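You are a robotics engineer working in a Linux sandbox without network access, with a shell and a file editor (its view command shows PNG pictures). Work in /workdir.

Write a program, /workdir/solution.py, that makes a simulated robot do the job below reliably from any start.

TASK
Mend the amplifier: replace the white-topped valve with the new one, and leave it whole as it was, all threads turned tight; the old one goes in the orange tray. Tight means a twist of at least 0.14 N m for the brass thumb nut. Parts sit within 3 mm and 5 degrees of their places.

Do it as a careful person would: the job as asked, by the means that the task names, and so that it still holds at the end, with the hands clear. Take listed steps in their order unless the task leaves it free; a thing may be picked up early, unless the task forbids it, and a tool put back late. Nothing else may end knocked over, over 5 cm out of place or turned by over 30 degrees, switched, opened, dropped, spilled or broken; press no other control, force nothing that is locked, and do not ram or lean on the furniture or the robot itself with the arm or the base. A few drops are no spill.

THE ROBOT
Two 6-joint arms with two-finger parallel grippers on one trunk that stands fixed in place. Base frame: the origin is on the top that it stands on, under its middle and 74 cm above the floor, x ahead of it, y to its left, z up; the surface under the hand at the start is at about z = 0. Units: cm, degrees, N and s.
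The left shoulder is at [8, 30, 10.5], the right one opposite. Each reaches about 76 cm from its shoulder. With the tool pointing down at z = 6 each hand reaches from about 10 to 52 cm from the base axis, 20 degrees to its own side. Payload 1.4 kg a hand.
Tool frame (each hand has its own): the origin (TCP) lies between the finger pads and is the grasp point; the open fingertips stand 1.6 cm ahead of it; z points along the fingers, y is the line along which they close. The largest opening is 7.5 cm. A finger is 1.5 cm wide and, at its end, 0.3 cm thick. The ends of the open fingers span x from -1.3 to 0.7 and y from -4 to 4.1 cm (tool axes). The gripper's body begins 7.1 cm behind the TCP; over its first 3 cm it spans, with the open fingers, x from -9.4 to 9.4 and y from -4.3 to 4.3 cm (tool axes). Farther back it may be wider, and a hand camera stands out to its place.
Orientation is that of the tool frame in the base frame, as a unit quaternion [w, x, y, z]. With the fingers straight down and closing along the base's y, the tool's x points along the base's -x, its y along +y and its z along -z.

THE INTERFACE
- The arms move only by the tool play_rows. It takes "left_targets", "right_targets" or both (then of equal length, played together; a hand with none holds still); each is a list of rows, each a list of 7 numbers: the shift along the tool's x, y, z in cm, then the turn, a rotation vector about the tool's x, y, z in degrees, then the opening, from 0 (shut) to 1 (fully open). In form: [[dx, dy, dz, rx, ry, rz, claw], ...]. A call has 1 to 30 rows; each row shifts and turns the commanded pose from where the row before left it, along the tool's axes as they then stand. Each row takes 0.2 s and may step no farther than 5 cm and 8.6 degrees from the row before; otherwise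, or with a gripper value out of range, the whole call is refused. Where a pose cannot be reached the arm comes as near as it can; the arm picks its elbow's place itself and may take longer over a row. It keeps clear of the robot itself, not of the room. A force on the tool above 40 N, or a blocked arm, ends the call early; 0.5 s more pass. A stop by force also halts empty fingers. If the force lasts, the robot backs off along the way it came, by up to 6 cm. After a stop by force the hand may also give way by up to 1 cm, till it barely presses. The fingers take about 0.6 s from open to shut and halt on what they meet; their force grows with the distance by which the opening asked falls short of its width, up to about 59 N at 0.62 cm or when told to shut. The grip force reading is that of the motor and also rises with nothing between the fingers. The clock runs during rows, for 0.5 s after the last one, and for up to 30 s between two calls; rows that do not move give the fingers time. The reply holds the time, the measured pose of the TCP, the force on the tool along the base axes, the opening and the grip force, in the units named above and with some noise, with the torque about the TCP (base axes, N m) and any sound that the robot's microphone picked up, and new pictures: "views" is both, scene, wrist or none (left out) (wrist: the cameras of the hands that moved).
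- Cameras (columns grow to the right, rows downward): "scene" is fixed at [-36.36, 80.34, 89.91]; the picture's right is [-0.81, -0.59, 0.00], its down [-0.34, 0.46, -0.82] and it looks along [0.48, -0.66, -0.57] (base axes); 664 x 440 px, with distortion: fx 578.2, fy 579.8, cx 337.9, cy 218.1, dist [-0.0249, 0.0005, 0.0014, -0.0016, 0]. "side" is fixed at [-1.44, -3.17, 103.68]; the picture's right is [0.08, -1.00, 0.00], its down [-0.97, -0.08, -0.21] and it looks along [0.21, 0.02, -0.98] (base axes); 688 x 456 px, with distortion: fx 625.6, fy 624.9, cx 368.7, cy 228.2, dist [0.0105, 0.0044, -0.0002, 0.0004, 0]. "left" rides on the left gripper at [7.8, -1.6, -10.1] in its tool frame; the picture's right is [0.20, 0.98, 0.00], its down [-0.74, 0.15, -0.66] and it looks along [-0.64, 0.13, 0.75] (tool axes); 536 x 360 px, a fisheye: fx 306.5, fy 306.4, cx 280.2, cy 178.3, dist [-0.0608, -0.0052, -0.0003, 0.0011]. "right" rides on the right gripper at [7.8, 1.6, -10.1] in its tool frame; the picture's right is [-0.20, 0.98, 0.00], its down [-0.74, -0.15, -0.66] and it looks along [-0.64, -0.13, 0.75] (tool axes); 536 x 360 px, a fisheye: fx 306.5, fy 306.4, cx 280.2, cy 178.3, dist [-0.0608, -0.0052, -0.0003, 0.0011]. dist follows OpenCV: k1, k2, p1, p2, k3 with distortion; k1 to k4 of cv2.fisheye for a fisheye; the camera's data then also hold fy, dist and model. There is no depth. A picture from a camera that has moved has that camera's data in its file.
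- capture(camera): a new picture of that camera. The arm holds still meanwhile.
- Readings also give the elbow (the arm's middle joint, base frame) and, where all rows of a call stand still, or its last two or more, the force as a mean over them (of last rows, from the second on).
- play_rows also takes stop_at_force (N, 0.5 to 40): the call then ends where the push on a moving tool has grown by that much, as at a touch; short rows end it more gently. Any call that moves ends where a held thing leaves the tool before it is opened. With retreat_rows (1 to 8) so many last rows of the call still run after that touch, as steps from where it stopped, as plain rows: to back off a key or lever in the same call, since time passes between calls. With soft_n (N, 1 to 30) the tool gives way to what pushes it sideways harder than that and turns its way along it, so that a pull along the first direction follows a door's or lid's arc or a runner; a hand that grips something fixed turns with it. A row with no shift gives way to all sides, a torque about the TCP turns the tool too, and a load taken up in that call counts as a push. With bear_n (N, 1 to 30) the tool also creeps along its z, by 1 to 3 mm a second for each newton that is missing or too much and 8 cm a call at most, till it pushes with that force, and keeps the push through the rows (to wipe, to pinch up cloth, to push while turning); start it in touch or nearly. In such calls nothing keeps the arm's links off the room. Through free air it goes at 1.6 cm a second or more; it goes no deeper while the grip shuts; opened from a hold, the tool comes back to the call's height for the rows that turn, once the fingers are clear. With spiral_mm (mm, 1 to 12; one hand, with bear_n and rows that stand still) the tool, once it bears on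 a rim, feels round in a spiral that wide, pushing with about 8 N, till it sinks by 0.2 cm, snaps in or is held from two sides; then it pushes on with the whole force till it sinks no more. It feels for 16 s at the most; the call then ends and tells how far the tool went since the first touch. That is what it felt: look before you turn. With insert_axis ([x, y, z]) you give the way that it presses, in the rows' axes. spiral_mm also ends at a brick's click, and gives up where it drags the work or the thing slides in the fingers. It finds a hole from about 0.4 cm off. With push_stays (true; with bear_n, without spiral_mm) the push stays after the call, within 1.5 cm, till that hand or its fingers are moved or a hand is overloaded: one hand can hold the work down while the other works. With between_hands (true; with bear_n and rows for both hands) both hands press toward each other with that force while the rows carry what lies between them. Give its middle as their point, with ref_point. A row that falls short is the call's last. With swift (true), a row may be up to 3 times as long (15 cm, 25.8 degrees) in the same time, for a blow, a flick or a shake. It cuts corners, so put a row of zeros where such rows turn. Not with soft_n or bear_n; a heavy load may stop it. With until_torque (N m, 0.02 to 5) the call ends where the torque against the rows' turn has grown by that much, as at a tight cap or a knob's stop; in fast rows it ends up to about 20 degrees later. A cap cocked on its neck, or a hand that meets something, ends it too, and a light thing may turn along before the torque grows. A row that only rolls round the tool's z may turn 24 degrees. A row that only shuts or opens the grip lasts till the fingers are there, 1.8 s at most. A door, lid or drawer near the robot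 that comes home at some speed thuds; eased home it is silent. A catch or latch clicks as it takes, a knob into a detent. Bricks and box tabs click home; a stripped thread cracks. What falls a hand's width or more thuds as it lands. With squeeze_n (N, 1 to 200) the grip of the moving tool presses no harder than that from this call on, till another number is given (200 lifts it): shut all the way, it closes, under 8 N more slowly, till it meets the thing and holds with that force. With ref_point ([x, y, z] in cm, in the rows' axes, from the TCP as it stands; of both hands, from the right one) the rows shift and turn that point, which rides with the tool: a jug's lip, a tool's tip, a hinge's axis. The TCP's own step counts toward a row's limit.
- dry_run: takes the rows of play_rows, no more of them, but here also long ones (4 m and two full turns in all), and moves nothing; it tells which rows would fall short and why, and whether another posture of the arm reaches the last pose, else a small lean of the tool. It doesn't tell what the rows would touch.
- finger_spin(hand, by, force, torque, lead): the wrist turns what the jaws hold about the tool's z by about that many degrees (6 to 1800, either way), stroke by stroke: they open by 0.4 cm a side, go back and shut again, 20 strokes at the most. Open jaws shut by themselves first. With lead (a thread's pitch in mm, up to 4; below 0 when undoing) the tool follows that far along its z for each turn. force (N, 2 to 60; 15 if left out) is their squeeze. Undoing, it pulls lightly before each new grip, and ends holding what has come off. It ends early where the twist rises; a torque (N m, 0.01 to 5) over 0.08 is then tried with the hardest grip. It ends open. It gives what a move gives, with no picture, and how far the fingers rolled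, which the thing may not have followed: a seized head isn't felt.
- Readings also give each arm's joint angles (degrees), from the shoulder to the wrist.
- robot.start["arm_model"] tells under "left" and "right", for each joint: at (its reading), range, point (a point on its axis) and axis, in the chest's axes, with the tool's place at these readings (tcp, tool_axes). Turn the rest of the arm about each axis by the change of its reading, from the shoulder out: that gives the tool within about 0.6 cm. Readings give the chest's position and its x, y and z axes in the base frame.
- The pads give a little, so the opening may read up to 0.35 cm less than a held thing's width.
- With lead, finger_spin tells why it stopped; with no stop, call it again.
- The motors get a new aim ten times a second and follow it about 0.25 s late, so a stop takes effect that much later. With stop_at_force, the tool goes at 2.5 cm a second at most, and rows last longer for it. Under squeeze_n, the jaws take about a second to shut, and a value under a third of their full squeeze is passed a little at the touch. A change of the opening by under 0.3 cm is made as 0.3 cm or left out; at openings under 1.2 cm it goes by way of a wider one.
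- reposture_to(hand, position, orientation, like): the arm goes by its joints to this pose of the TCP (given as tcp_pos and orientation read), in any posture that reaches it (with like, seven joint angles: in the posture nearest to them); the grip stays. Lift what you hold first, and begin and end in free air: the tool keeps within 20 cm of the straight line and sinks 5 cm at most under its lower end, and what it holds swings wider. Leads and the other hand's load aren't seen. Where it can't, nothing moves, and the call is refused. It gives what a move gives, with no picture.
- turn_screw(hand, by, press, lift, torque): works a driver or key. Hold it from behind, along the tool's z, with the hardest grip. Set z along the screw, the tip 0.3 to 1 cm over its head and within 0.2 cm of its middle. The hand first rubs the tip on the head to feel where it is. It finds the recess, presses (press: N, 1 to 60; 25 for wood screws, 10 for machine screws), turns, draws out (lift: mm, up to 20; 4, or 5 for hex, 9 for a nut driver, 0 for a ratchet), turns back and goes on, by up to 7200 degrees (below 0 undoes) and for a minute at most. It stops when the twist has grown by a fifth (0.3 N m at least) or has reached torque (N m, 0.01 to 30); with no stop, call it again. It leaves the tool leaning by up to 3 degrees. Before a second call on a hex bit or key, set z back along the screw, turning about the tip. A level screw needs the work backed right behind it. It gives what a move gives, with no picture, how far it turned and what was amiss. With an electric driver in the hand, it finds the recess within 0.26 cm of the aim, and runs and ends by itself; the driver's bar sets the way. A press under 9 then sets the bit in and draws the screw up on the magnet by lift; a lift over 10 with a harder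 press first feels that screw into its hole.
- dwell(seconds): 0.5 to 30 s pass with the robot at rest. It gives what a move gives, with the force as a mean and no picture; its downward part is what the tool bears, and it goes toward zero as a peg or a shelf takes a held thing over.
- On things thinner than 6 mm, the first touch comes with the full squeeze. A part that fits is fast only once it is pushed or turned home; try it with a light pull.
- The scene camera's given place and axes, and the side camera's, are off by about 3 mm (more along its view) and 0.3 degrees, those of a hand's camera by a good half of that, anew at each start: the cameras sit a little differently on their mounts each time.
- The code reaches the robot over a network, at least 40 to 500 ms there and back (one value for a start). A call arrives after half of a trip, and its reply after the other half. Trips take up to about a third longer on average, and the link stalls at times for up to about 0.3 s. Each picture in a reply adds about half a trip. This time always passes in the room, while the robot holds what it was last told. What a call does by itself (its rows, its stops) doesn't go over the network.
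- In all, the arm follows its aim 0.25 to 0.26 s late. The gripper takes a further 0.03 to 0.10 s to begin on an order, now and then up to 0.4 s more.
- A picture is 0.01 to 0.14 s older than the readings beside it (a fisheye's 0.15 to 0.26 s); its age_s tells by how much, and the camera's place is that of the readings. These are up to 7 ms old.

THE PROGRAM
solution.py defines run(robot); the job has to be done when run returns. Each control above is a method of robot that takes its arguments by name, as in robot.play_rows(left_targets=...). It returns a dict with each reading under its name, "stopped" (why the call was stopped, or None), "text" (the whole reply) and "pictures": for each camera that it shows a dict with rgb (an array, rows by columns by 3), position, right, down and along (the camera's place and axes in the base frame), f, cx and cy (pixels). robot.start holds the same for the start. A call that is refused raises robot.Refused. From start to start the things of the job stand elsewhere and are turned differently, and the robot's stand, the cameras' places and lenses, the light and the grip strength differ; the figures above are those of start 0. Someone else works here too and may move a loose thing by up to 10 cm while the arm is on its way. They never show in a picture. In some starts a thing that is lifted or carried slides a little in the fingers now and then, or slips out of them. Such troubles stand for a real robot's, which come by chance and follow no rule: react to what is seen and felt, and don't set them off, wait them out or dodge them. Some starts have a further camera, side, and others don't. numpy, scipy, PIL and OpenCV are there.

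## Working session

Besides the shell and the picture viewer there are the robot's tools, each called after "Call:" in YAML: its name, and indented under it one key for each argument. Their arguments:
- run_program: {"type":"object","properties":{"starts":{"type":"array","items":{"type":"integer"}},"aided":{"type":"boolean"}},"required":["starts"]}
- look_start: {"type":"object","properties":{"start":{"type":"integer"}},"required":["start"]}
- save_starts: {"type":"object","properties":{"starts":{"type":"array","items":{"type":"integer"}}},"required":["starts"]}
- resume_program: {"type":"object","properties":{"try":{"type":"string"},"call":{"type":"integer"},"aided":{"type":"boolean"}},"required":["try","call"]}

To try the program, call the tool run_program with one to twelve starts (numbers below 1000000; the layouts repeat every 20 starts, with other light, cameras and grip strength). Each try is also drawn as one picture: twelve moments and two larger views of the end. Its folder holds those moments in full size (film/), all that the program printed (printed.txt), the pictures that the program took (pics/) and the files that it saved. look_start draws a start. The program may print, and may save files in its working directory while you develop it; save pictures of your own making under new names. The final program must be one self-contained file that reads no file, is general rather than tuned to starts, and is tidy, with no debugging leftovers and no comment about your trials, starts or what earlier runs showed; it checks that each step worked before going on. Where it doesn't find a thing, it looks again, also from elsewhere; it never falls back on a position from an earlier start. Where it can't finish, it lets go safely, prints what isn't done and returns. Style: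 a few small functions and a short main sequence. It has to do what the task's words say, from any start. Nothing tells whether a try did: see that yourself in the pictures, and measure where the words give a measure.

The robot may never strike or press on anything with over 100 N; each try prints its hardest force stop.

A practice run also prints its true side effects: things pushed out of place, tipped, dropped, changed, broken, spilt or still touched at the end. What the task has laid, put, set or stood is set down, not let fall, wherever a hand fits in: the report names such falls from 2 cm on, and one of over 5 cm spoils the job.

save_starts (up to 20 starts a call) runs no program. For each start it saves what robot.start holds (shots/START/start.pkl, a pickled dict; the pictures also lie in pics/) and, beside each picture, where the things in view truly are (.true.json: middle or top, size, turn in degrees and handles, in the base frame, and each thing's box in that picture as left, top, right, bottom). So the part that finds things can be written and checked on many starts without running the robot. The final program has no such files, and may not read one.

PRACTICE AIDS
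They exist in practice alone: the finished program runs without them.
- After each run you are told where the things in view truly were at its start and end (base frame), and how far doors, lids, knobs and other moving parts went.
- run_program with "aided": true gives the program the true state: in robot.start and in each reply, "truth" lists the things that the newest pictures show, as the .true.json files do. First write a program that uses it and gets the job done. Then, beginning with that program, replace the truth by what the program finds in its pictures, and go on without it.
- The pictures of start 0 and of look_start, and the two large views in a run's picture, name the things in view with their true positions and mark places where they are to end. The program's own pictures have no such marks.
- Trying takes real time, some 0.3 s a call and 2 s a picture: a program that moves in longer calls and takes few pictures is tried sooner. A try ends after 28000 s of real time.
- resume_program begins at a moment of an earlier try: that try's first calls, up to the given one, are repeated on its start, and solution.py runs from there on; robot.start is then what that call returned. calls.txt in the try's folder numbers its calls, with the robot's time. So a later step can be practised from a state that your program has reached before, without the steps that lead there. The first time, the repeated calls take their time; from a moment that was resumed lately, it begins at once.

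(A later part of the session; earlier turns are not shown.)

```bash
cd /workdir; cat > /tmp/s.py <<'E'
import json,pickle,glob,numpy as np
for i in range(20):
    s=pickle.load(open(f'shots/{i}/start.pkl','rb'))
    th={}
    L=[]
    for f in glob.glob(f'shots/{i}/pics/*.true.json'):
        for t in json.load(open(f))['things']:
            k=(t['name'],tuple(t.get('centre',t.get('top'))))
            th[k]=t
    print('==',i,list(s['pictures']),s['left_tcp_pos'],s['right_tcp_pos'],s['chest position'])
    for c in ('scene','side'):
        if c in s['pictures']:
            p=s['pictures'][c]; print('  ',c,p['position'],p['along'],p['f'],p['rgb'].shape)
    p=s['pictures']['left']; print('   hand',p['f'],p['rgb'].shape,p['model'])
    for k,t in sorted(th.items()):
        if 'valve' in k[0] or 'nut' in k[0] or ('tray' in k[0] and 'centre' in t): print('    ',k,t['size'],t['yaw'],t.get('tilt'))
    print('    others',[(k[0],k[1]) for k in th if not('valve' in k[0] or 'nut' in k[0] or 'tray' in k[0])])
E
python3 /tmp/s.py
```

```text
== 0 ['scene', 'right', 'left', 'side'] [39.85, 29.42, 12.59] [39.66, -29.46, 12.82] [0.0, 0.0, 10.5]
   scene [-36.36  80.34  89.91] [ 0.4837 -0.6631 -0.5712] 578.2 (440, 664, 3)
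   side [ -1.44  -3.17 103.68] [ 0.2118  0.0172 -0.9772] 625.6 (456, 688, 3)
   hand 306.5 (360, 536, 3) fisheye
     ('brass thumb nut', (19.2, -10.3, 15.5)) [2.1, 2.1, 1.5] -94.0 0
     ('brass thumb nut', (20.7, 9.0, 15.5)) [2.1, 2.1, 1.5] -94.0 0
     ('orange tray', (32.7, 20.0, 1.4)) [8.5, 12.5, 2.8] -90.0 0
     ('valve', (19.4, -23.1, 1.5)) [3.0, 3.0, 9.6] -98.0 91
     ('valve', (19.6, -5.7, 8.8)) [3.0, 3.0, 9.6] -94.0 0
     ('valve', (20.4, 4.3, 8.8)) [3.0, 3.0, 9.6] -94.0 0
     ('valve amplifier', (23.2, -0.9, 8.0)) [23.0, 14.0, 16.0] -94.0 0
     ('valve guard', (20.0, -0.7, 14.1)) [22.0, 5.2, 1.4] -94.0 0
     ('valve holder', (31.7, -22.0, 1.7)) [6.8, 6.8, 3.4] 90.0 0
     ('white-topped valve', (20.0, -0.7, 8.8)) [3.0, 3.0, 9.6] -94.0 0
    others [('microphone grille', (32.7, 37.0, 2.4)), ('blue microphone sleeve', (32.7, 45.0, 3.3)), ('orange rubber damper', (24.7, 38.0, 0.4)), ('yellow foam liner', (24.7, 45.0, 1.5)), ('microphone capsule', (17.7, 38.0, 1.1))]
== 1 ['scene', 'right', 'left', 'side'] [39.73, 29.47, 11.56] [39.82, -29.41, 12.08] [-0.0, 0.02, 10.48]
   scene [-35.96 -52.42  68.07] [ 0.6317  0.5718 -0.5234] 578.2 (440, 664, 3)
   side [-52.65 -68.14 153.23] [ 0.4714  0.3999 -0.7861] 641.5 (456, 688, 3)
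   hand 306.5 (360, 536, 3) fisheye
     ('brass thumb nut', (14.8, 11.6, 15.5)) [2.1, 2.1, 1.5] -64.0 0
     ('brass thumb nut', (23.4, -5.7, 15.5)) [2.1, 2.1, 1.5] -64.0 0
     ('orange tray', (37.7, 25.0, 1.4)) [8.5, 12.5, 2.8] -90.0 0
     ('valve', (16.9, 7.4, 8.8)) [3.0, 3.0, 9.6] -64.0 0
     ('valve', (19.9, -16.8, 1.5)) [3.0, 3.0, 9.6] -17.0 91
     ('valve', (21.3, -1.5, 8.8)) [3.0, 3.0, 9.6] -64.0 0
     ('valve amplifier', (22.0, 4.4, 8.0)) [23.0, 14.0, 16.0] -64.0 0
     ('valve guard', (19.1, 3.0, 14.1)) [22.0, 5.2, 1.4] -64.0 0
     ('valve holder', (36.7, -17.0, 1.7)) [6.8, 6.8, 3.4] 90.0 0
     ('white-topped valve', (19.1, 3.0, 8.8)) [3.0, 3.0, 9.6] -64.0 0
    others [('microphone grille', (37.7, 42.0, 2.4)), ('orange rubber damper', (29.7, 43.0, 0.4)), ('blue microphone sleeve', (37.7, 50.0, 3.3)), ('amplifier leaflet', (56.7, 12.5, 13.3)), ('microphone capsule', (22.7, 43.0, 1.1))]
== 2 ['scene', 'right', 'left', 'side'] [39.68, 29.49, 11.57] [39.81, -29.51, 12.08] [-0.0, -0.01, 10.51]
   scene [-31.08  49.12  74.73] [ 0.6039 -0.5537 -0.5733] 578.2 (440, 664, 3)
   side [-30.41 -43.95  79.77] [ 0.5213  0.5343 -0.6655] 641.5 (456, 688, 3)
   hand 306.5 (360, 536, 3) fisheye
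     ('brass thumb nut', (12.9, 3.6, 15.5)) [2.1, 2.1, 1.5] -83.0 0
     ('brass thumb nut', (15.2, -15.7, 15.5)) [2.1, 2.1, 1.5] -83.0 0
     ('orange tray', (30.6, 15.8, 1.4)) [8.5, 12.5, 2.8] -148.0 0
     ('valve', (13.4, -1.1, 8.8)) [3.0, 3.0, 9.6] -83.0 0
     ('valve', (14.7, -11.0, 8.8)) [3.0, 3.0, 9.6] -83.0 0
     ('valve', (36.3, -20.0, 1.5)) [3.0, 3.0, 9.6] -23.0 91
     ('valve amplifier', (17.2, -5.6, 8.0)) [23.0, 14.0, 16.0] -83.0 0
     ('valve guard', (14.1, -6.0, 14.1)) [22.0, 5.2, 1.4] -83.0 0
     ('valve holder', (31.7, -17.0, 1.7)) [6.8, 6.8, 3.4] 90.0 0
     ('white-topped valve', (14.1, -6.0, 8.8)) [3.0, 3.0, 9.6] -83.0 0
    others [('microphone grille', (32.7, 42.0, 2.4)), ('orange rubber damper', (24.7, 43.0, 0.4)), ('blue microphone sleeve', (32.7, 50.0, 3.3)), ('yellow foam liner', (24.7, 50.0, 1.5)), ('amplifier leaflet', (53.0, -3.8, 13.3))]
== 3 ['scene', 'right', 'left', 'side'] [39.5, 29.47, 11.78] [39.69, -29.45, 12.28] [-0.0, -0.01, 10.5]
   scene [-36.37 -61.5  113.33] [ 0.4556  0.5075 -0.7314] 578.2 (440, 664, 3)
   side [-23.84  71.99 111.81] [ 0.3618 -0.562  -0.7438] 641.5 (456, 688, 3)
   hand 306.5 (360, 536, 3) fisheye
     ('brass thumb nut', (11.3, 14.0, 15.5)) [2.1, 2.1, 1.5] -80.0 0
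     ('brass thumb nut', (14.8, -5.1, 15.5)) [2.1, 2.1, 1.5] -80.0 0
     ('orange tray', (32.7, 20.0, 1.4)) [8.5, 12.5, 2.8] -90.0 0
     ('valve', (12.2, 9.4, 8.8)) [3.0, 3.0, 9.6] -80.0 0
     ('valve', (14.0, -0.4, 8.8)) [3.0, 3.0, 9.6] -80.0 0
     ('valve', (23.8, -12.4, 1.5)) [3.0, 3.0, 9.6] -99.0 91
     ('valve amplifier', (16.2, 5.1, 8.0)) [23.0, 14.0, 16.0] -80.0 0
     ('valve guard', (13.1, 4.5, 14.1)) [22.0, 5.2, 1.4] -80.0 0
     ('valve holder', (31.7, -22.0, 1.7)) [6.8, 6.8, 3.4] 90.0 0
     ('white-topped valve', (13.1, 4.5, 8.8)) [3.0, 3.0, 9.6] -80.0 0
    others [('microphone grille', (32.7, 37.0, 2.4)), ('blue microphone sleeve', (32.7, 45.0, 3.3)), ('orange rubber damper', (24.7, 38.0, 0.4)), ('yellow foam liner', (24.7, 45.0, 1.5)), ('microphone capsule', (17.7, 38.0, 1.1))]
== 4 ['scene', 'right', 'left', 'side'] [39.59, 29.51, 11.57] [39.87, -29.39, 12.07] [-0.01, -0.0, 10.52]
   scene [-31.52 -43.72  81.67] [ 0.5346  0.5254 -0.662 ] 578.2 (440, 664, 3)
   side [-72.34 -81.45 132.02] [ 0.5718  0.4818 -0.664 ] 641.5 (456, 688, 3)
   hand 306.5 (360, 536, 3) fisheye
     ('brass thumb nut', (13.5, 3.0, 15.5)) [2.1, 2.1, 1.5] -83.0 0
     ('brass thumb nut', (15.7, -16.2, 15.5)) [2.1, 2.1, 1.5] -83.0 0
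     ('orange tray', (30.8, 24.1, 1.4)) [8.5, 12.5, 2.8] -84.0 0
     ('valve', (14.0, -1.6, 8.8)) [3.0, 3.0, 9.6] -83.0 0
     ('valve', (15.1, -11.6, 8.8)) [3.0, 3.0, 9.6] -83.0 0
     ('valve', (17.7, 20.8, 1.5)) [3.0, 3.0, 9.6] 31.0 91
     ('valve amplifier', (17.7, -6.2, 8.0)) [23.0, 14.0, 16.0] -83.0 0
     ('valve guard', (14.6, -6.6, 14.1)) [22.0, 5.2, 1.4] -83.0 0
     ('valve holder', (31.7, -12.0, 1.7)) [6.8, 6.8, 3.4] 90.0 0
     ('white-topped valve', (14.6, -6.6, 8.8)) [3.0, 3.0, 9.6] -83.0 0
    others [('microphone grille', (32.7, 47.0, 2.4)), ('amplifier leaflet', (51.5, 10.8, 13.3)), ('orange rubber damper', (24.7, 48.0, 0.4)), ('blue microphone sleeve', (32.7, 55.0, 3.3)), ('microphone capsule', (17.7, 48.0, 1.1))]
== 5 ['scene', 'right', 'left', 'side'] [39.78, 29.46, 11.57] [39.85, -29.39, 12.03] [0.0, 0.01, 10.51]
   scene [-24.89  82.39  97.11] [ 0.4029 -0.698  -0.592 ] 578.2 (440, 664, 3)
   side [-17.59 -58.33  70.56] [ 0.5097  0.6419 -0.5729] 641.5 (456, 688, 3)
   hand 306.5 (360, 536, 3) fisheye
     ('brass thumb nut', (21.9, 3.4, 15.5)) [2.1, 2.1, 1.5] -84.0 0
     ('brass thumb nut', (23.8, -15.9, 15.5)) [2.1, 2.1, 1.5] -84.0 0
     ('valve', (22.3, -1.3, 8.8)) [3.0, 3.0, 9.6] -84.0 0
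     ('valve', (23.3, -11.3, 8.8)) [3.0, 3.0, 9.6] -84.0 0
     ('valve', (41.1, -15.7, 1.5)) [3.0, 3.0, 9.6] -179.0 91
     ('valve amplifier', (26.0, -6.0, 8.0)) [23.0, 14.0, 16.0] -84.0 0
     ('valve guard', (22.8, -6.3, 14.1)) [22.0, 5.2, 1.4] -84.0 0
     ('valve holder', (41.7, -32.0, 1.7)) [6.8, 6.8, 3.4] 90.0 0
     ('white-topped valve', (22.8, -6.3, 8.8)) [3.0, 3.0, 9.6] -84.0 0
    others [('microphone grille', (42.7, 27.0, 2.4)), ('blue microphone sleeve', (42.7, 35.0, 3.3)), ('yellow foam liner', (34.7, 35.0, 1.5)), ('orange rubber damper', (34.7, 28.0, 0.4)), ('microphone capsule', (27.7, 28.0, 1.1)), ('stand stem', (27.7, 35.0, 2.4))]
== 6 ['scene', 'right', 'left', 'side'] [39.86, 29.44, 11.87] [39.95, -29.43, 12.1] [-0.0, -0.01, 10.48]
   scene [-34.31 -83.01  95.22] [ 0.4478  0.6804 -0.5801] 578.2 (440, 664, 3)
   side [-21.7   48.35  83.37] [ 0.3954 -0.5969 -0.6981] 641.5 (456, 688, 3)
   hand 306.5 (360, 536, 3) fisheye
     ('brass thumb nut', (14.0, 13.1, 15.5)) [2.1, 2.1, 1.5] -85.0 0
     ('brass thumb nut', (15.5, -6.3, 15.5)) [2.1, 2.1, 1.5] -85.0 0
     ('orange tray', (27.7, 25.0, 1.4)) [8.5, 12.5, 2.8] -90.0 0
     ('valve', (14.4, 8.4, 8.8)) [3.0, 3.0, 9.6] -85.0 0
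     ('valve', (15.2, -1.6, 8.8)) [3.0, 3.0, 9.6] -85.0 0
     ('valve', (31.2, 3.3, 1.5)) [3.0, 3.0, 9.6] 176.0 91
     ('valve amplifier', (17.9, 3.6, 8.0)) [23.0, 14.0, 16.0] -85.0 0
     ('valve guard', (14.8, 3.4, 14.1)) [22.0, 5.2, 1.4] -85.0 0
     ('valve holder', (26.7, -17.0, 1.7)) [6.8, 6.8, 3.4] 90.0 0
     ('white-topped valve', (14.8, 3.4, 8.8)) [3.0, 3.0, 9.6] -85.0 0
    others [('microphone grille', (27.7, 42.0, 2.4)), ('blue microphone sleeve', (27.7, 50.0, 3.3)), ('orange rubber damper', (19.7, 43.0, 0.4)), ('amplifier leaflet', (47.8, -0.9, 13.3)), ('yellow foam liner', (19.7, 50.0, 1.5))]
== 7 ['scene', 'right', 'left', 'side'] [39.99, 29.45, 11.34] [39.82, -29.48, 12.04] [-0.0, -0.0, 10.5]
   scene [-16.14  49.87  82.47] [ 0.4217 -0.6433 -0.639 ] 578.2 (440, 664, 3)
   side [ -41.59 -121.78  108.09] [ 0.4314  0.7269 -0.5343] 641.5 (456, 688, 3)
   hand 306.5 (360, 536, 3) fisheye
     ('brass thumb nut', (20.9, -12.9, 15.5)) [2.1, 2.1, 1.5] -102.0 0
     ('brass thumb nut', (24.8, 6.1, 15.5)) [2.1, 2.1, 1.5] -102.0 0
     ('valve', (21.9, -8.3, 8.8)) [3.0, 3.0, 9.6] -102.0 0
     ('valve', (23.9, 1.5, 8.8)) [3.0, 3.0, 9.6] -102.0 0
     ('valve', (41.7, -9.7, 1.5)) [3.0, 3.0, 9.6] -157.0 91
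     ('valve amplifier', (26.0, -4.0, 8.0)) [23.0, 14.0, 16.0] -102.0 0
     ('valve guard', (22.9, -3.4, 14.1)) [22.0, 5.2, 1.4] -102.0 0
     ('valve holder', (41.7, -32.0, 1.7)) [6.8, 6.8, 3.4] 90.0 0
     ('white-topped valve', (22.9, -3.4, 8.8)) [3.0, 3.0, 9.6] -102.0 0
    others [('microphone grille', (42.7, 27.0, 2.4)), ('blue microphone sleeve', (42.7, 35.0, 3.3)), ('orange rubber damper', (34.7, 28.0, 0.4)), ('yellow foam liner', (34.7, 35.0, 1.5)), ('microphone capsule', (27.7, 28.0, 1.1)), ('stand stem', (27.7, 35.0, 2.4))]
== 8 ['scene', 'right', 'left', 'side'] [39.93, 29.45, 11.56] [39.94, -29.51, 12.09] [-0.0, 0.01, 10.49]
   scene [-26.57  53.82  76.06] [ 0.5412 -0.6119 -0.5768] 578.2 (440, 664, 3)
   side [-35.91 -84.94  97.31] [ 0.4166  0.6333 -0.6521] 641.5 (456, 688, 3)
   hand 306.5 (360, 536, 3) fisheye
     ('brass thumb nut', (11.3, 7.0, 15.5)) [2.1, 2.1, 1.5] -85.0 0
     ('brass thumb nut', (13.0, -12.3, 15.5)) [2.1, 2.1, 1.5] -85.0 0
     ('valve', (11.7, 2.3, 8.8)) [3.0, 3.0, 9.6] -85.0 0
     ('valve', (12.6, -7.6, 8.8)) [3.0, 3.0, 9.6] -85.0 0
     ('valve', (24.1, -28.4, 1.5)) [3.0, 3.0, 9.6] 39.0 91
     ('valve amplifier', (15.3, -2.4, 8.0)) [23.0, 14.0, 16.0] -85.0 0
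     ('valve guard', (12.2, -2.7, 14.1)) [22.0, 5.2, 1.4] -85.0 0
     ('valve holder', (31.7, -22.0, 1.7)) [6.8, 6.8, 3.4] 90.0 0
     ('white-topped valve', (12.2, -2.7, 8.8)) [3.0, 3.0, 9.6] -85.0 0
    others [('microphone grille', (32.7, 37.0, 2.4)), ('blue microphone sleeve', (32.7, 45.0, 3.3)), ('orange rubber damper', (24.7, 38.0, 0.4)), ('yellow foam liner', (24.7, 45.0, 1.5)), ('amplifier leaflet', (51.8, -8.2, 13.3)), ('microphone capsule', (17.7, 38.0, 1.1))]
== 9 ['scene', 'right', 'left', 'side'] [39.67, 29.45, 12.3] [30.22, -29.54, 12.78] [-0.01, -0.01, 10.51]
   scene [-32.2   94.64  81.89] [ 0.4223 -0.7448 -0.5167] 578.2 (440, 664, 3)
   side [-26.91 -46.15  82.62] [ 0.4237  0.6054 -0.6738] 641.5 (456, 688, 3)
   hand 306.5 (360, 536, 3) fisheye
     ('brass thumb nut', (12.0, 14.8, 15.5)) [2.1, 2.1, 1.5] -76.0 0
     ('brass thumb nut', (16.9, -3.9, 15.5)) [2.1, 2.1, 1.5] -76.0 0
     ('orange tray', (27.7, 25.0, 1.4)) [8.5, 12.5, 2.8] -90.0 0
     ('valve', (13.2, 10.3, 8.8)) [3.0, 3.0, 9.6] -76.0 0
     ('valve', (15.7, 0.6, 8.8)) [3.0, 3.0, 9.6] -76.0 0
     ('valve', (27.0, -11.9, 1.5)) [3.0, 3.0, 9.6] -112.0 91
     ('valve amplifier', (17.6, 6.2, 8.0)) [23.0, 14.0, 16.0] -76.0 0
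     ('valve guard', (14.5, 5.5, 14.1)) [22.0, 5.2, 1.4] -76.0 0
     ('valve holder', (26.7, -17.0, 1.7)) [6.8, 6.8, 3.4] 90.0 0
     ('white-topped valve', (14.5, 5.4, 8.8)) [3.0, 3.0, 9.6] -76.0 0
    others [('microphone grille', (27.7, 42.0, 2.4)), ('blue microphone sleeve', (27.7, 50.0, 3.3)), ('orange rubber damper', (19.7, 43.0, 0.4)), ('amplifier leaflet', (44.6, -4.3, 13.3)), ('yellow foam liner', (19.7, 50.0, 1.5))]
== 10 ['scene', 'right', 'left', 'side'] [30.87, 29.46, 11.7] [39.79, -29.47, 12.08] [0.0, -0.01, 10.49]
   scene [-22.13 -49.87  83.4 ] [ 0.4158  0.6227 -0.6629] 578.2 (440, 664, 3)
   side [-13.79  44.05  91.74] [ 0.3508 -0.4633 -0.8138] 641.5 (456, 688, 3)
   hand 306.5 (360, 536, 3) fisheye
     ('brass thumb nut', (12.4, -6.4, 15.5)) [2.1, 2.1, 1.5] -95.0 0
     ('brass thumb nut', (14.1, 12.9, 15.5)) [2.1, 2.1, 1.5] -95.0 0
     ('orange tray', (27.7, 25.0, 1.4)) [8.5, 12.5, 2.8] -90.0 0
     ('valve', (12.8, -1.8, 8.8)) [3.0, 3.0, 9.6] -95.0 0
     ('valve', (13.7, 8.2, 8.8)) [3.0, 3.0, 9.6] -95.0 0
     ('valve', (31.4, -2.6, 1.5)) [3.0, 3.0, 9.6] -69.0 91
     ('valve amplifier', (16.5, 2.9, 8.0)) [23.0, 14.0, 16.0] -95.0 0
     ('valve guard', (13.3, 3.2, 14.1)) [22.0, 5.2, 1.4] -95.0 0
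     ('valve holder', (26.7, -17.0, 1.7)) [6.8, 6.8, 3.4] 90.0 0
     ('white-topped valve', (13.3, 3.2, 8.8)) [3.0, 3.0, 9.6] -95.0 0
    others [('microphone grille', (27.7, 42.0, 2.4)), ('orange rubber damper', (19.7, 43.0, 0.4)), ('blue microphone sleeve', (27.7, 50.0, 3.3)), ('microphone capsule', (12.7, 43.0, 1.1)), ('yellow foam liner', (19.7, 50.0, 1.5))]
== 11 ['scene', 'right', 'left', 'side'] [39.81, 29.37, 11.56] [39.85, -29.39, 12.07] [0.01, 0.0, 10.52]
   scene [-13.85  43.3   90.94] [ 0.3505 -0.4695 -0.8104] 578.2 (440, 664, 3)
   side [-42.89  79.16 150.06] [ 0.3964 -0.459  -0.7951] 641.5 (456, 688, 3)
   hand 306.5 (360, 536, 3) fisheye
     ('brass thumb nut', (16.9, 2.4, 15.5)) [2.1, 2.1, 1.5] -142.0 0
     ('brass thumb nut', (32.2, 14.4, 15.5)) [2.1, 2.1, 1.5] -142.0 0
     ('orange tray', (37.7, 30.0, 1.4)) [8.5, 12.5, 2.8] -90.0 0
     ('valve', (20.6, 5.3, 8.8)) [3.0, 3.0, 9.6] -142.0 0
     ('valve', (27.5, -16.4, 1.5)) [3.0, 3.0, 9.6] -156.0 91
     ('valve', (28.5, 11.5, 8.8)) [3.0, 3.0, 9.6] -142.0 0
     ('valve amplifier', (26.6, 5.9, 8.0)) [23.0, 14.0, 16.0] -142.0 0
     ('valve guard', (24.6, 8.4, 14.1)) [22.0, 5.2, 1.4] -142.0 0
     ('valve holder', (36.7, -12.0, 1.7)) [6.8, 6.8, 3.4] 90.0 0
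     ('white-topped valve', (24.6, 8.4, 8.8)) [3.0, 3.0, 9.6] -142.0 0
    others [('microphone grille', (37.7, 47.0, 2.4)), ('orange rubber damper', (29.7, 48.0, 0.4)), ('blue microphone sleeve', (37.7, 55.0, 3.3)), ('microphone capsule', (22.7, 48.0, 1.1)), ('yellow foam liner', (29.7, 55.0, 1.5))]
== 12 ['scene', 'right', 'left', 'side'] [39.18, 29.46, 11.79] [39.92, -29.36, 12.12] [0.01, 0.01, 10.5]
   scene [-43.32  66.09 103.05] [ 0.5558 -0.4834 -0.6763] 578.2 (440, 664, 3)
   side [-13.58 -81.57 103.05] [ 0.2873  0.6904 -0.664 ] 641.5 (456, 688, 3)
   hand 306.5 (360, 536, 3) fisheye
     ('brass thumb nut', (15.8, 15.8, 15.5)) [2.1, 2.1, 1.5] -67.0 0
     ('brass thumb nut', (23.5, -2.1, 15.5)) [2.1, 2.1, 1.5] -67.0 0
     ('orange tray', (32.7, 30.0, 1.4)) [8.5, 12.5, 2.8] -90.0 0
     ('valve', (17.7, 11.4, 8.8)) [3.0, 3.0, 9.6] -67.0 0
     ('valve', (21.6, 2.3, 8.8)) [3.0, 3.0, 9.6] -67.0 0
     ('valve', (44.9, -11.5, 1.5)) [3.0, 3.0, 9.6] 148.0 91
     ('valve amplifier', (22.6, 8.1, 8.0)) [23.0, 14.0, 16.0] -67.0 0
     ('valve guard', (19.6, 6.9, 14.1)) [22.0, 5.2, 1.4] -67.0 0
     ('valve holder', (31.7, -12.0, 1.7)) [6.8, 6.8, 3.4] 90.0 0
     ('white-topped valve', (19.6, 6.9, 8.8)) [3.0, 3.0, 9.6] -67.0 0
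    others [('amplifier leaflet', (51.8, 17.6, 13.3)), ('microphone grille', (32.7, 47.0, 2.4)), ('orange rubber damper', (24.7, 48.0, 0.4)), ('blue microphone sleeve', (32.7, 55.0, 3.3)), ('microphone capsule', (17.7, 48.0, 1.1))]
== 13 ['scene', 'right', 'left', 'side'] [39.73, 29.45, 11.6] [39.84, -29.41, 12.13] [0.0, -0.0, 10.49]
   scene [-11.47  43.98  79.45] [ 0.4947 -0.5857 -0.642 ] 578.2 (440, 664, 3)
   side [-47.59  84.45 131.24] [ 0.4859 -0.5429 -0.685 ] 641.5 (456, 688, 3)
   hand 306.5 (360, 536, 3) fisheye
     ('brass thumb nut', (26.5, 5.3, 15.5)) [2.1, 2.1, 1.5] -79.0 0
     ('brass thumb nut', (30.2, -13.7, 15.5)) [2.1, 2.1, 1.5] -79.0 0
     ('orange tray', (42.7, 20.0, 1.4)) [8.5, 12.5, 2.8] -90.0 0
     ('valve', (27.4, 0.7, 8.8)) [3.0, 3.0, 9.6] -79.0 0
     ('valve', (29.3, -9.1, 8.8)) [3.0, 3.0, 9.6] -79.0 0
     ('valve', (46.7, -7.9, 1.5)) [3.0, 3.0, 9.6] 26.0 91
     ('valve amplifier', (31.5, -3.6, 8.0)) [23.0, 14.0, 16.0] -79.0 0
     ('valve guard', (28.3, -4.2, 14.1)) [22.0, 5.2, 1.4] -79.0 0
     ('valve holder', (41.7, -22.0, 1.7)) [6.8, 6.8, 3.4] 90.0 0
     ('white-topped valve', (28.3, -4.2, 8.8)) [3.0, 3.0, 9.6] -79.0 0
    others [('microphone grille', (42.7, 37.0, 2.4)), ('orange rubber damper', (34.7, 38.0, 0.4)), ('blue microphone sleeve', (42.7, 45.0, 3.3)), ('microphone capsule', (27.7, 38.0, 1.1)), ('yellow foam liner', (34.7, 45.0, 1.5))]
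== 14 ['scene', 'right', 'left', 'side'] [39.74, 29.44, 11.48] [39.97, -29.48, 11.94] [0.01, 0.0, 10.51]
   scene [-30.   -59.14 114.12] [ 0.4177  0.5248 -0.7417] 578.2 (440, 664, 3)
   side [-18.56  66.79 114.12] [ 0.3116 -0.5213 -0.7944] 641.5 (456, 688, 3)
   hand 306.5 (360, 536, 3) fisheye
     ('brass thumb nut', (18.7, -4.1, 15.5)) [2.1, 2.1, 1.5] -95.0 0
     ('brass thumb nut', (20.5, 15.2, 15.5)) [2.1, 2.1, 1.5] -95.0 0
     ('orange tray', (25.5, 23.1, 1.4)) [8.5, 12.5, 2.8] 93.0 0
     ('valve', (19.1, 0.6, 8.8)) [3.0, 3.0, 9.6] -95.0 0
     ('valve', (20.1, 10.5, 8.8)) [3.0, 3.0, 9.6] -95.0 0
     ('valve', (34.7, -11.1, 1.5)) [3.0, 3.0, 9.6] -150.0 91
     ('valve amplifier', (22.8, 5.2, 8.0)) [23.0, 14.0, 16.0] -95.0 0
     ('valve guard', (19.6, 5.5, 14.1)) [22.0, 5.2, 1.4] -95.0 0
     ('valve holder', (31.7, -17.0, 1.7)) [6.8, 6.8, 3.4] 90.0 0
     ('white-topped valve', (19.6, 5.5, 8.8)) [3.0, 3.0, 9.6] -95.0 0
    others [('microphone grille', (32.7, 42.0, 2.4)), ('orange rubber damper', (24.7, 43.0, 0.4)), ('blue microphone sleeve', (32.7, 50.0, 3.3)), ('yellow foam liner', (24.7, 50.0, 1.5)), ('microphone capsule', (17.7, 43.0, 1.1))]
== 15 ['scene', 'right', 'left', 'side'] [39.55, 29.4, 11.61] [39.83, -29.41, 12.11] [-0.0, -0.01, 10.5]
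   scene [-24.92  54.97  70.88] [ 0.5432 -0.6466 -0.5356] 578.2 (440, 664, 3)
   side [-47.51  84.68 141.27] [ 0.4353 -0.5264 -0.7303] 641.5 (456, 688, 3)
   hand 306.5 (360, 536, 3) fisheye
     ('brass thumb nut', (14.3, 10.1, 15.5)) [2.1, 2.1, 1.5] -76.0 0
     ('brass thumb nut', (18.8, -8.7, 15.5)) [2.1, 2.1, 1.5] -76.0 0
     ('orange tray', (35.3, 8.8, 1.4)) [8.5, 12.5, 2.8] 175.0 0
     ('valve', (15.4, 5.5, 8.8)) [3.0, 3.0, 9.6] -76.0 0
     ('valve', (17.7, -4.2, 8.8)) [3.0, 3.0, 9.6] -76.0 0
     ('valve', (21.2, -21.7, 1.5)) [3.0, 3.0, 9.6] 118.0 91
     ('valve amplifier', (19.6, 1.4, 8.0)) [23.0, 14.0, 16.0] -76.0 0
     ('valve guard', (16.5, 0.7, 14.1)) [22.0, 5.2, 1.4] -76.0 0
     ('valve holder', (31.7, -22.0, 1.7)) [6.8, 6.8, 3.4] 90.0 0
     ('white-topped valve', (16.5, 0.7, 8.8)) [3.0, 3.0, 9.6] -76.0 0
    others [('microphone grille', (32.7, 37.0, 2.4)), ('blue microphone sleeve', (32.7, 45.0, 3.3)), ('orange rubber damper', (24.7, 38.0, 0.4)), ('yellow foam liner', (24.7, 45.0, 1.5)), ('microphone capsule', (17.7, 38.0, 1.1))]
== 16 ['scene', 'right', 'left', 'side'] [39.65, 29.41, 11.59] [39.84, -29.48, 12.09] [-0.01, 0.0, 10.5]
   scene [-12.38  81.89  97.8 ] [ 0.3161 -0.705  -0.6349] 578.2 (440, 664, 3)
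   side [-37.25 -69.45  93.46] [ 0.5457  0.5759 -0.6087] 641.5 (456, 688, 3)
   hand 306.5 (360, 536, 3) fisheye
     ('brass thumb nut', (24.3, 9.3, 15.5)) [2.1, 2.1, 1.5] -89.0 0
     ('brass thumb nut', (24.7, -10.1, 15.5)) [2.1, 2.1, 1.5] -89.0 0
     ('valve', (24.4, 4.6, 8.8)) [3.0, 3.0, 9.6] -89.0 0
     ('valve', (24.6, -5.4, 8.8)) [3.0, 3.0, 9.6] -89.0 0
     ('valve', (33.6, -18.3, 1.5)) [3.0, 3.0, 9.6] 44.0 91
     ('valve amplifier', (27.7, -0.4, 8.0)) [23.0, 14.0, 16.0] -89.0 0
     ('valve guard', (24.5, -0.4, 14.1)) [22.0, 5.2, 1.4] -89.0 0
     ('valve holder', (41.7, -32.0, 1.7)) [6.8, 6.8, 3.4] 90.0 0
     ('white-topped valve', (24.5, -0.4, 8.8)) [3.0, 3.0, 9.6] -89.0 0
    others [('microphone grille', (42.7, 27.0, 2.4)), ('blue microphone sleeve', (42.7, 35.0, 3.3)), ('orange rubber damper', (34.7, 28.0, 0.4)), ('yellow foam liner', (34.7, 35.0, 1.5)), ('microphone capsule', (27.7, 28.0, 1.1)), ('stand stem', (27.7, 35.0, 2.4))]
== 17 ['scene', 'right', 'left', 'side'] [39.68, 29.44, 11.51] [39.76, -29.44, 12.11] [0.01, 0.01, 10.5]
   scene [-8.53 43.07 85.76] [ 0.4156 -0.5583 -0.718 ] 578.2 (440, 664, 3)
   side [ 58.3  -43.08  85.76] [-0.3639  0.4866 -0.7942] 616.7 (456, 688, 3)
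   hand 306.5 (360, 536, 3) fisheye
     ('brass thumb nut', (23.4, -10.4, 15.5)) [2.1, 2.1, 1.5] -96.0 0
     ('brass thumb nut', (25.5, 8.9, 15.5)) [2.1, 2.1, 1.5] -96.0 0
     ('orange tray', (44.0, 20.0, 1.4)) [8.5, 12.5, 2.8] 177.0 0
     ('valve', (23.9, -5.7, 8.8)) [3.0, 3.0, 9.6] -96.0 0
     ('valve', (25.0, 4.3, 8.8)) [3.0, 3.0, 9.6] -96.0 0
     ('valve', (42.7, -1.8, 1.5)) [3.0, 3.0, 9.6] -23.0 91
     ('valve amplifier', (27.7, -1.1, 8.0)) [23.0, 14.0, 16.0] -96.0 0
     ('valve guard', (24.5, -0.7, 14.1)) [22.0, 5.2, 1.4] -96.0 0
     ('valve holder', (41.7, -12.0, 1.7)) [6.8, 6.8, 3.4] 90.0 0
     ('white-topped valve', (24.5, -0.7, 8.8)) [3.0, 3.0, 9.6] -96.0 0
    others [('microphone grille', (42.7, 47.0, 2.4)), ('orange rubber damper', (34.7, 48.0, 0.4)), ('microphone capsule', (27.7, 48.0, 1.1)), ('green circuit board', (29.0, -52.0, 2.9)), ('blue microphone sleeve', (42.7, 55.0, 3.3))]
== 18 ['scene', 'right', 'left', 'side'] [39.71, 29.45, 11.04] [39.9, -29.42, 11.98] [0.0, -0.01, 10.51]
   scene [-11.73 -42.09  84.81] [ 0.4498  0.5451 -0.7075] 578.2 (440, 664, 3)
   side [-43.77 -80.32 140.81] [ 0.4568  0.5127 -0.7269] 641.5 (456, 688, 3)
   hand 306.5 (360, 536, 3) fisheye
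     ('brass thumb nut', (19.4, 7.7, 15.5)) [2.1, 2.1, 1.5] -63.0 0
     ('brass thumb nut', (28.2, -9.6, 15.5)) [2.1, 2.1, 1.5] -63.0 0
     ('orange tray', (42.7, 20.0, 1.4)) [8.5, 12.5, 2.8] -90.0 0
     ('valve', (21.5, 3.5, 8.8)) [3.0, 3.0, 9.6] -63.0 0
     ('valve', (26.1, -5.4, 8.8)) [3.0, 3.0, 9.6] -63.0 0
     ('valve', (44.7, -1.7, 1.5)) [3.0, 3.0, 9.6] -40.0 91
     ('valve amplifier', (26.6, 0.5, 8.0)) [23.0, 14.0, 16.0] -63.0 0
     ('valve guard', (23.8, -1.0, 14.1)) [22.0, 5.2, 1.4] -63.0 0
     ('valve holder', (41.7, -22.0, 1.7)) [6.8, 6.8, 3.4] 90.0 0
     ('white-topped valve', (23.8, -1.0, 8.8)) [3.0, 3.0, 9.6] -63.0 0
    others [('microphone grille', (42.7, 37.0, 2.4)), ('orange rubber damper', (34.7, 38.0, 0.4)), ('blue microphone sleeve', (42.7, 45.0, 3.3)), ('microphone capsule', (27.7, 38.0, 1.1)), ('yellow foam liner', (34.7, 45.0, 1.5))]
== 19 ['scene', 'right', 'left', 'side'] [39.45, 29.46, 11.97] [39.8, -29.44, 12.03] [-0.0, -0.01, 10.5]
   scene [-31.82  48.43  73.1 ] [ 0.5876 -0.5947 -0.5486] 578.2 (440, 664, 3)
   side [ -9.02 -66.78  69.15] [ 0.3256  0.761  -0.5611] 641.5 (456, 688, 3)
   hand 306.5 (360, 536, 3) fisheye
     ('brass thumb nut', (13.7, -13.0, 15.5)) [2.1, 2.1, 1.5] -129.0 0
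     ('brass thumb nut', (25.9, 2.1, 15.5)) [2.1, 2.1, 1.5] -129.0 0
     ('orange tray', (37.7, 15.0, 1.4)) [8.5, 12.5, 2.8] -90.0 0
     ('valve', (16.6, -9.3, 8.8)) [3.0, 3.0, 9.6] -129.0 0
     ('valve', (22.9, -1.6, 8.8)) [3.0, 3.0, 9.6] -129.0 0
     ('valve', (40.1, -10.6, 1.5)) [3.0, 3.0, 9.6] -134.0 91
     ('valve amplifier', (22.3, -7.5, 8.0)) [23.0, 14.0, 16.0] -129.0 0
     ('valve guard', (19.8, -5.5, 14.1)) [22.0, 5.2, 1.4] -129.0 0
     ('valve holder', (36.7, -27.0, 1.7)) [6.8, 6.8, 3.4] 90.0 0
     ('white-topped valve', (19.8, -5.5, 8.8)) [3.0, 3.0, 9.6] -129.0 0
    others [('microphone grille', (37.7, 32.0, 2.4)), ('blue microphone sleeve', (37.7, 40.0, 3.3)), ('orange rubber damper', (29.7, 33.0, 0.4)), ('yellow foam liner', (29.7, 40.0, 1.5)), ('microphone capsule', (22.7, 33.0, 1.1))]
```

```bash
cd /workdir; mkdir -p v; cat > /tmp/m.py <<'E'
import pickle,cv2,numpy as np
for cam in ('scene','side'):
  for b in range(0,20,6):
    ims=[]
    for i in range(b,b+6):
        if i<20:
            im=pickle.load(open(f'shots/{i}/start.pkl','rb'))['pictures'][cam]['rgb'][:,:,::-1].copy()
            cv2.putText(im,str(i),(5,25),0,1,(0,255,255),2)
        else: im=ims[0]*0
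        ims.append(im)
    cv2.imwrite(f'v/{cam}{b}.png',np.vstack([np.hstack(ims[:3]),np.hstack(ims[3:])]))
im=pickle.load(open(f'shots/0/start.pkl','rb'))['pictures']['side']['rgb'][:,:,::-1]
cv2.imwrite('v/z.png',cv2.resize(im[0:290,200:540],None,fx=4,fy=4,interpolation=cv2.INTER_CUBIC))
E
python3 /tmp/m.py
```

```text
(no output)
```

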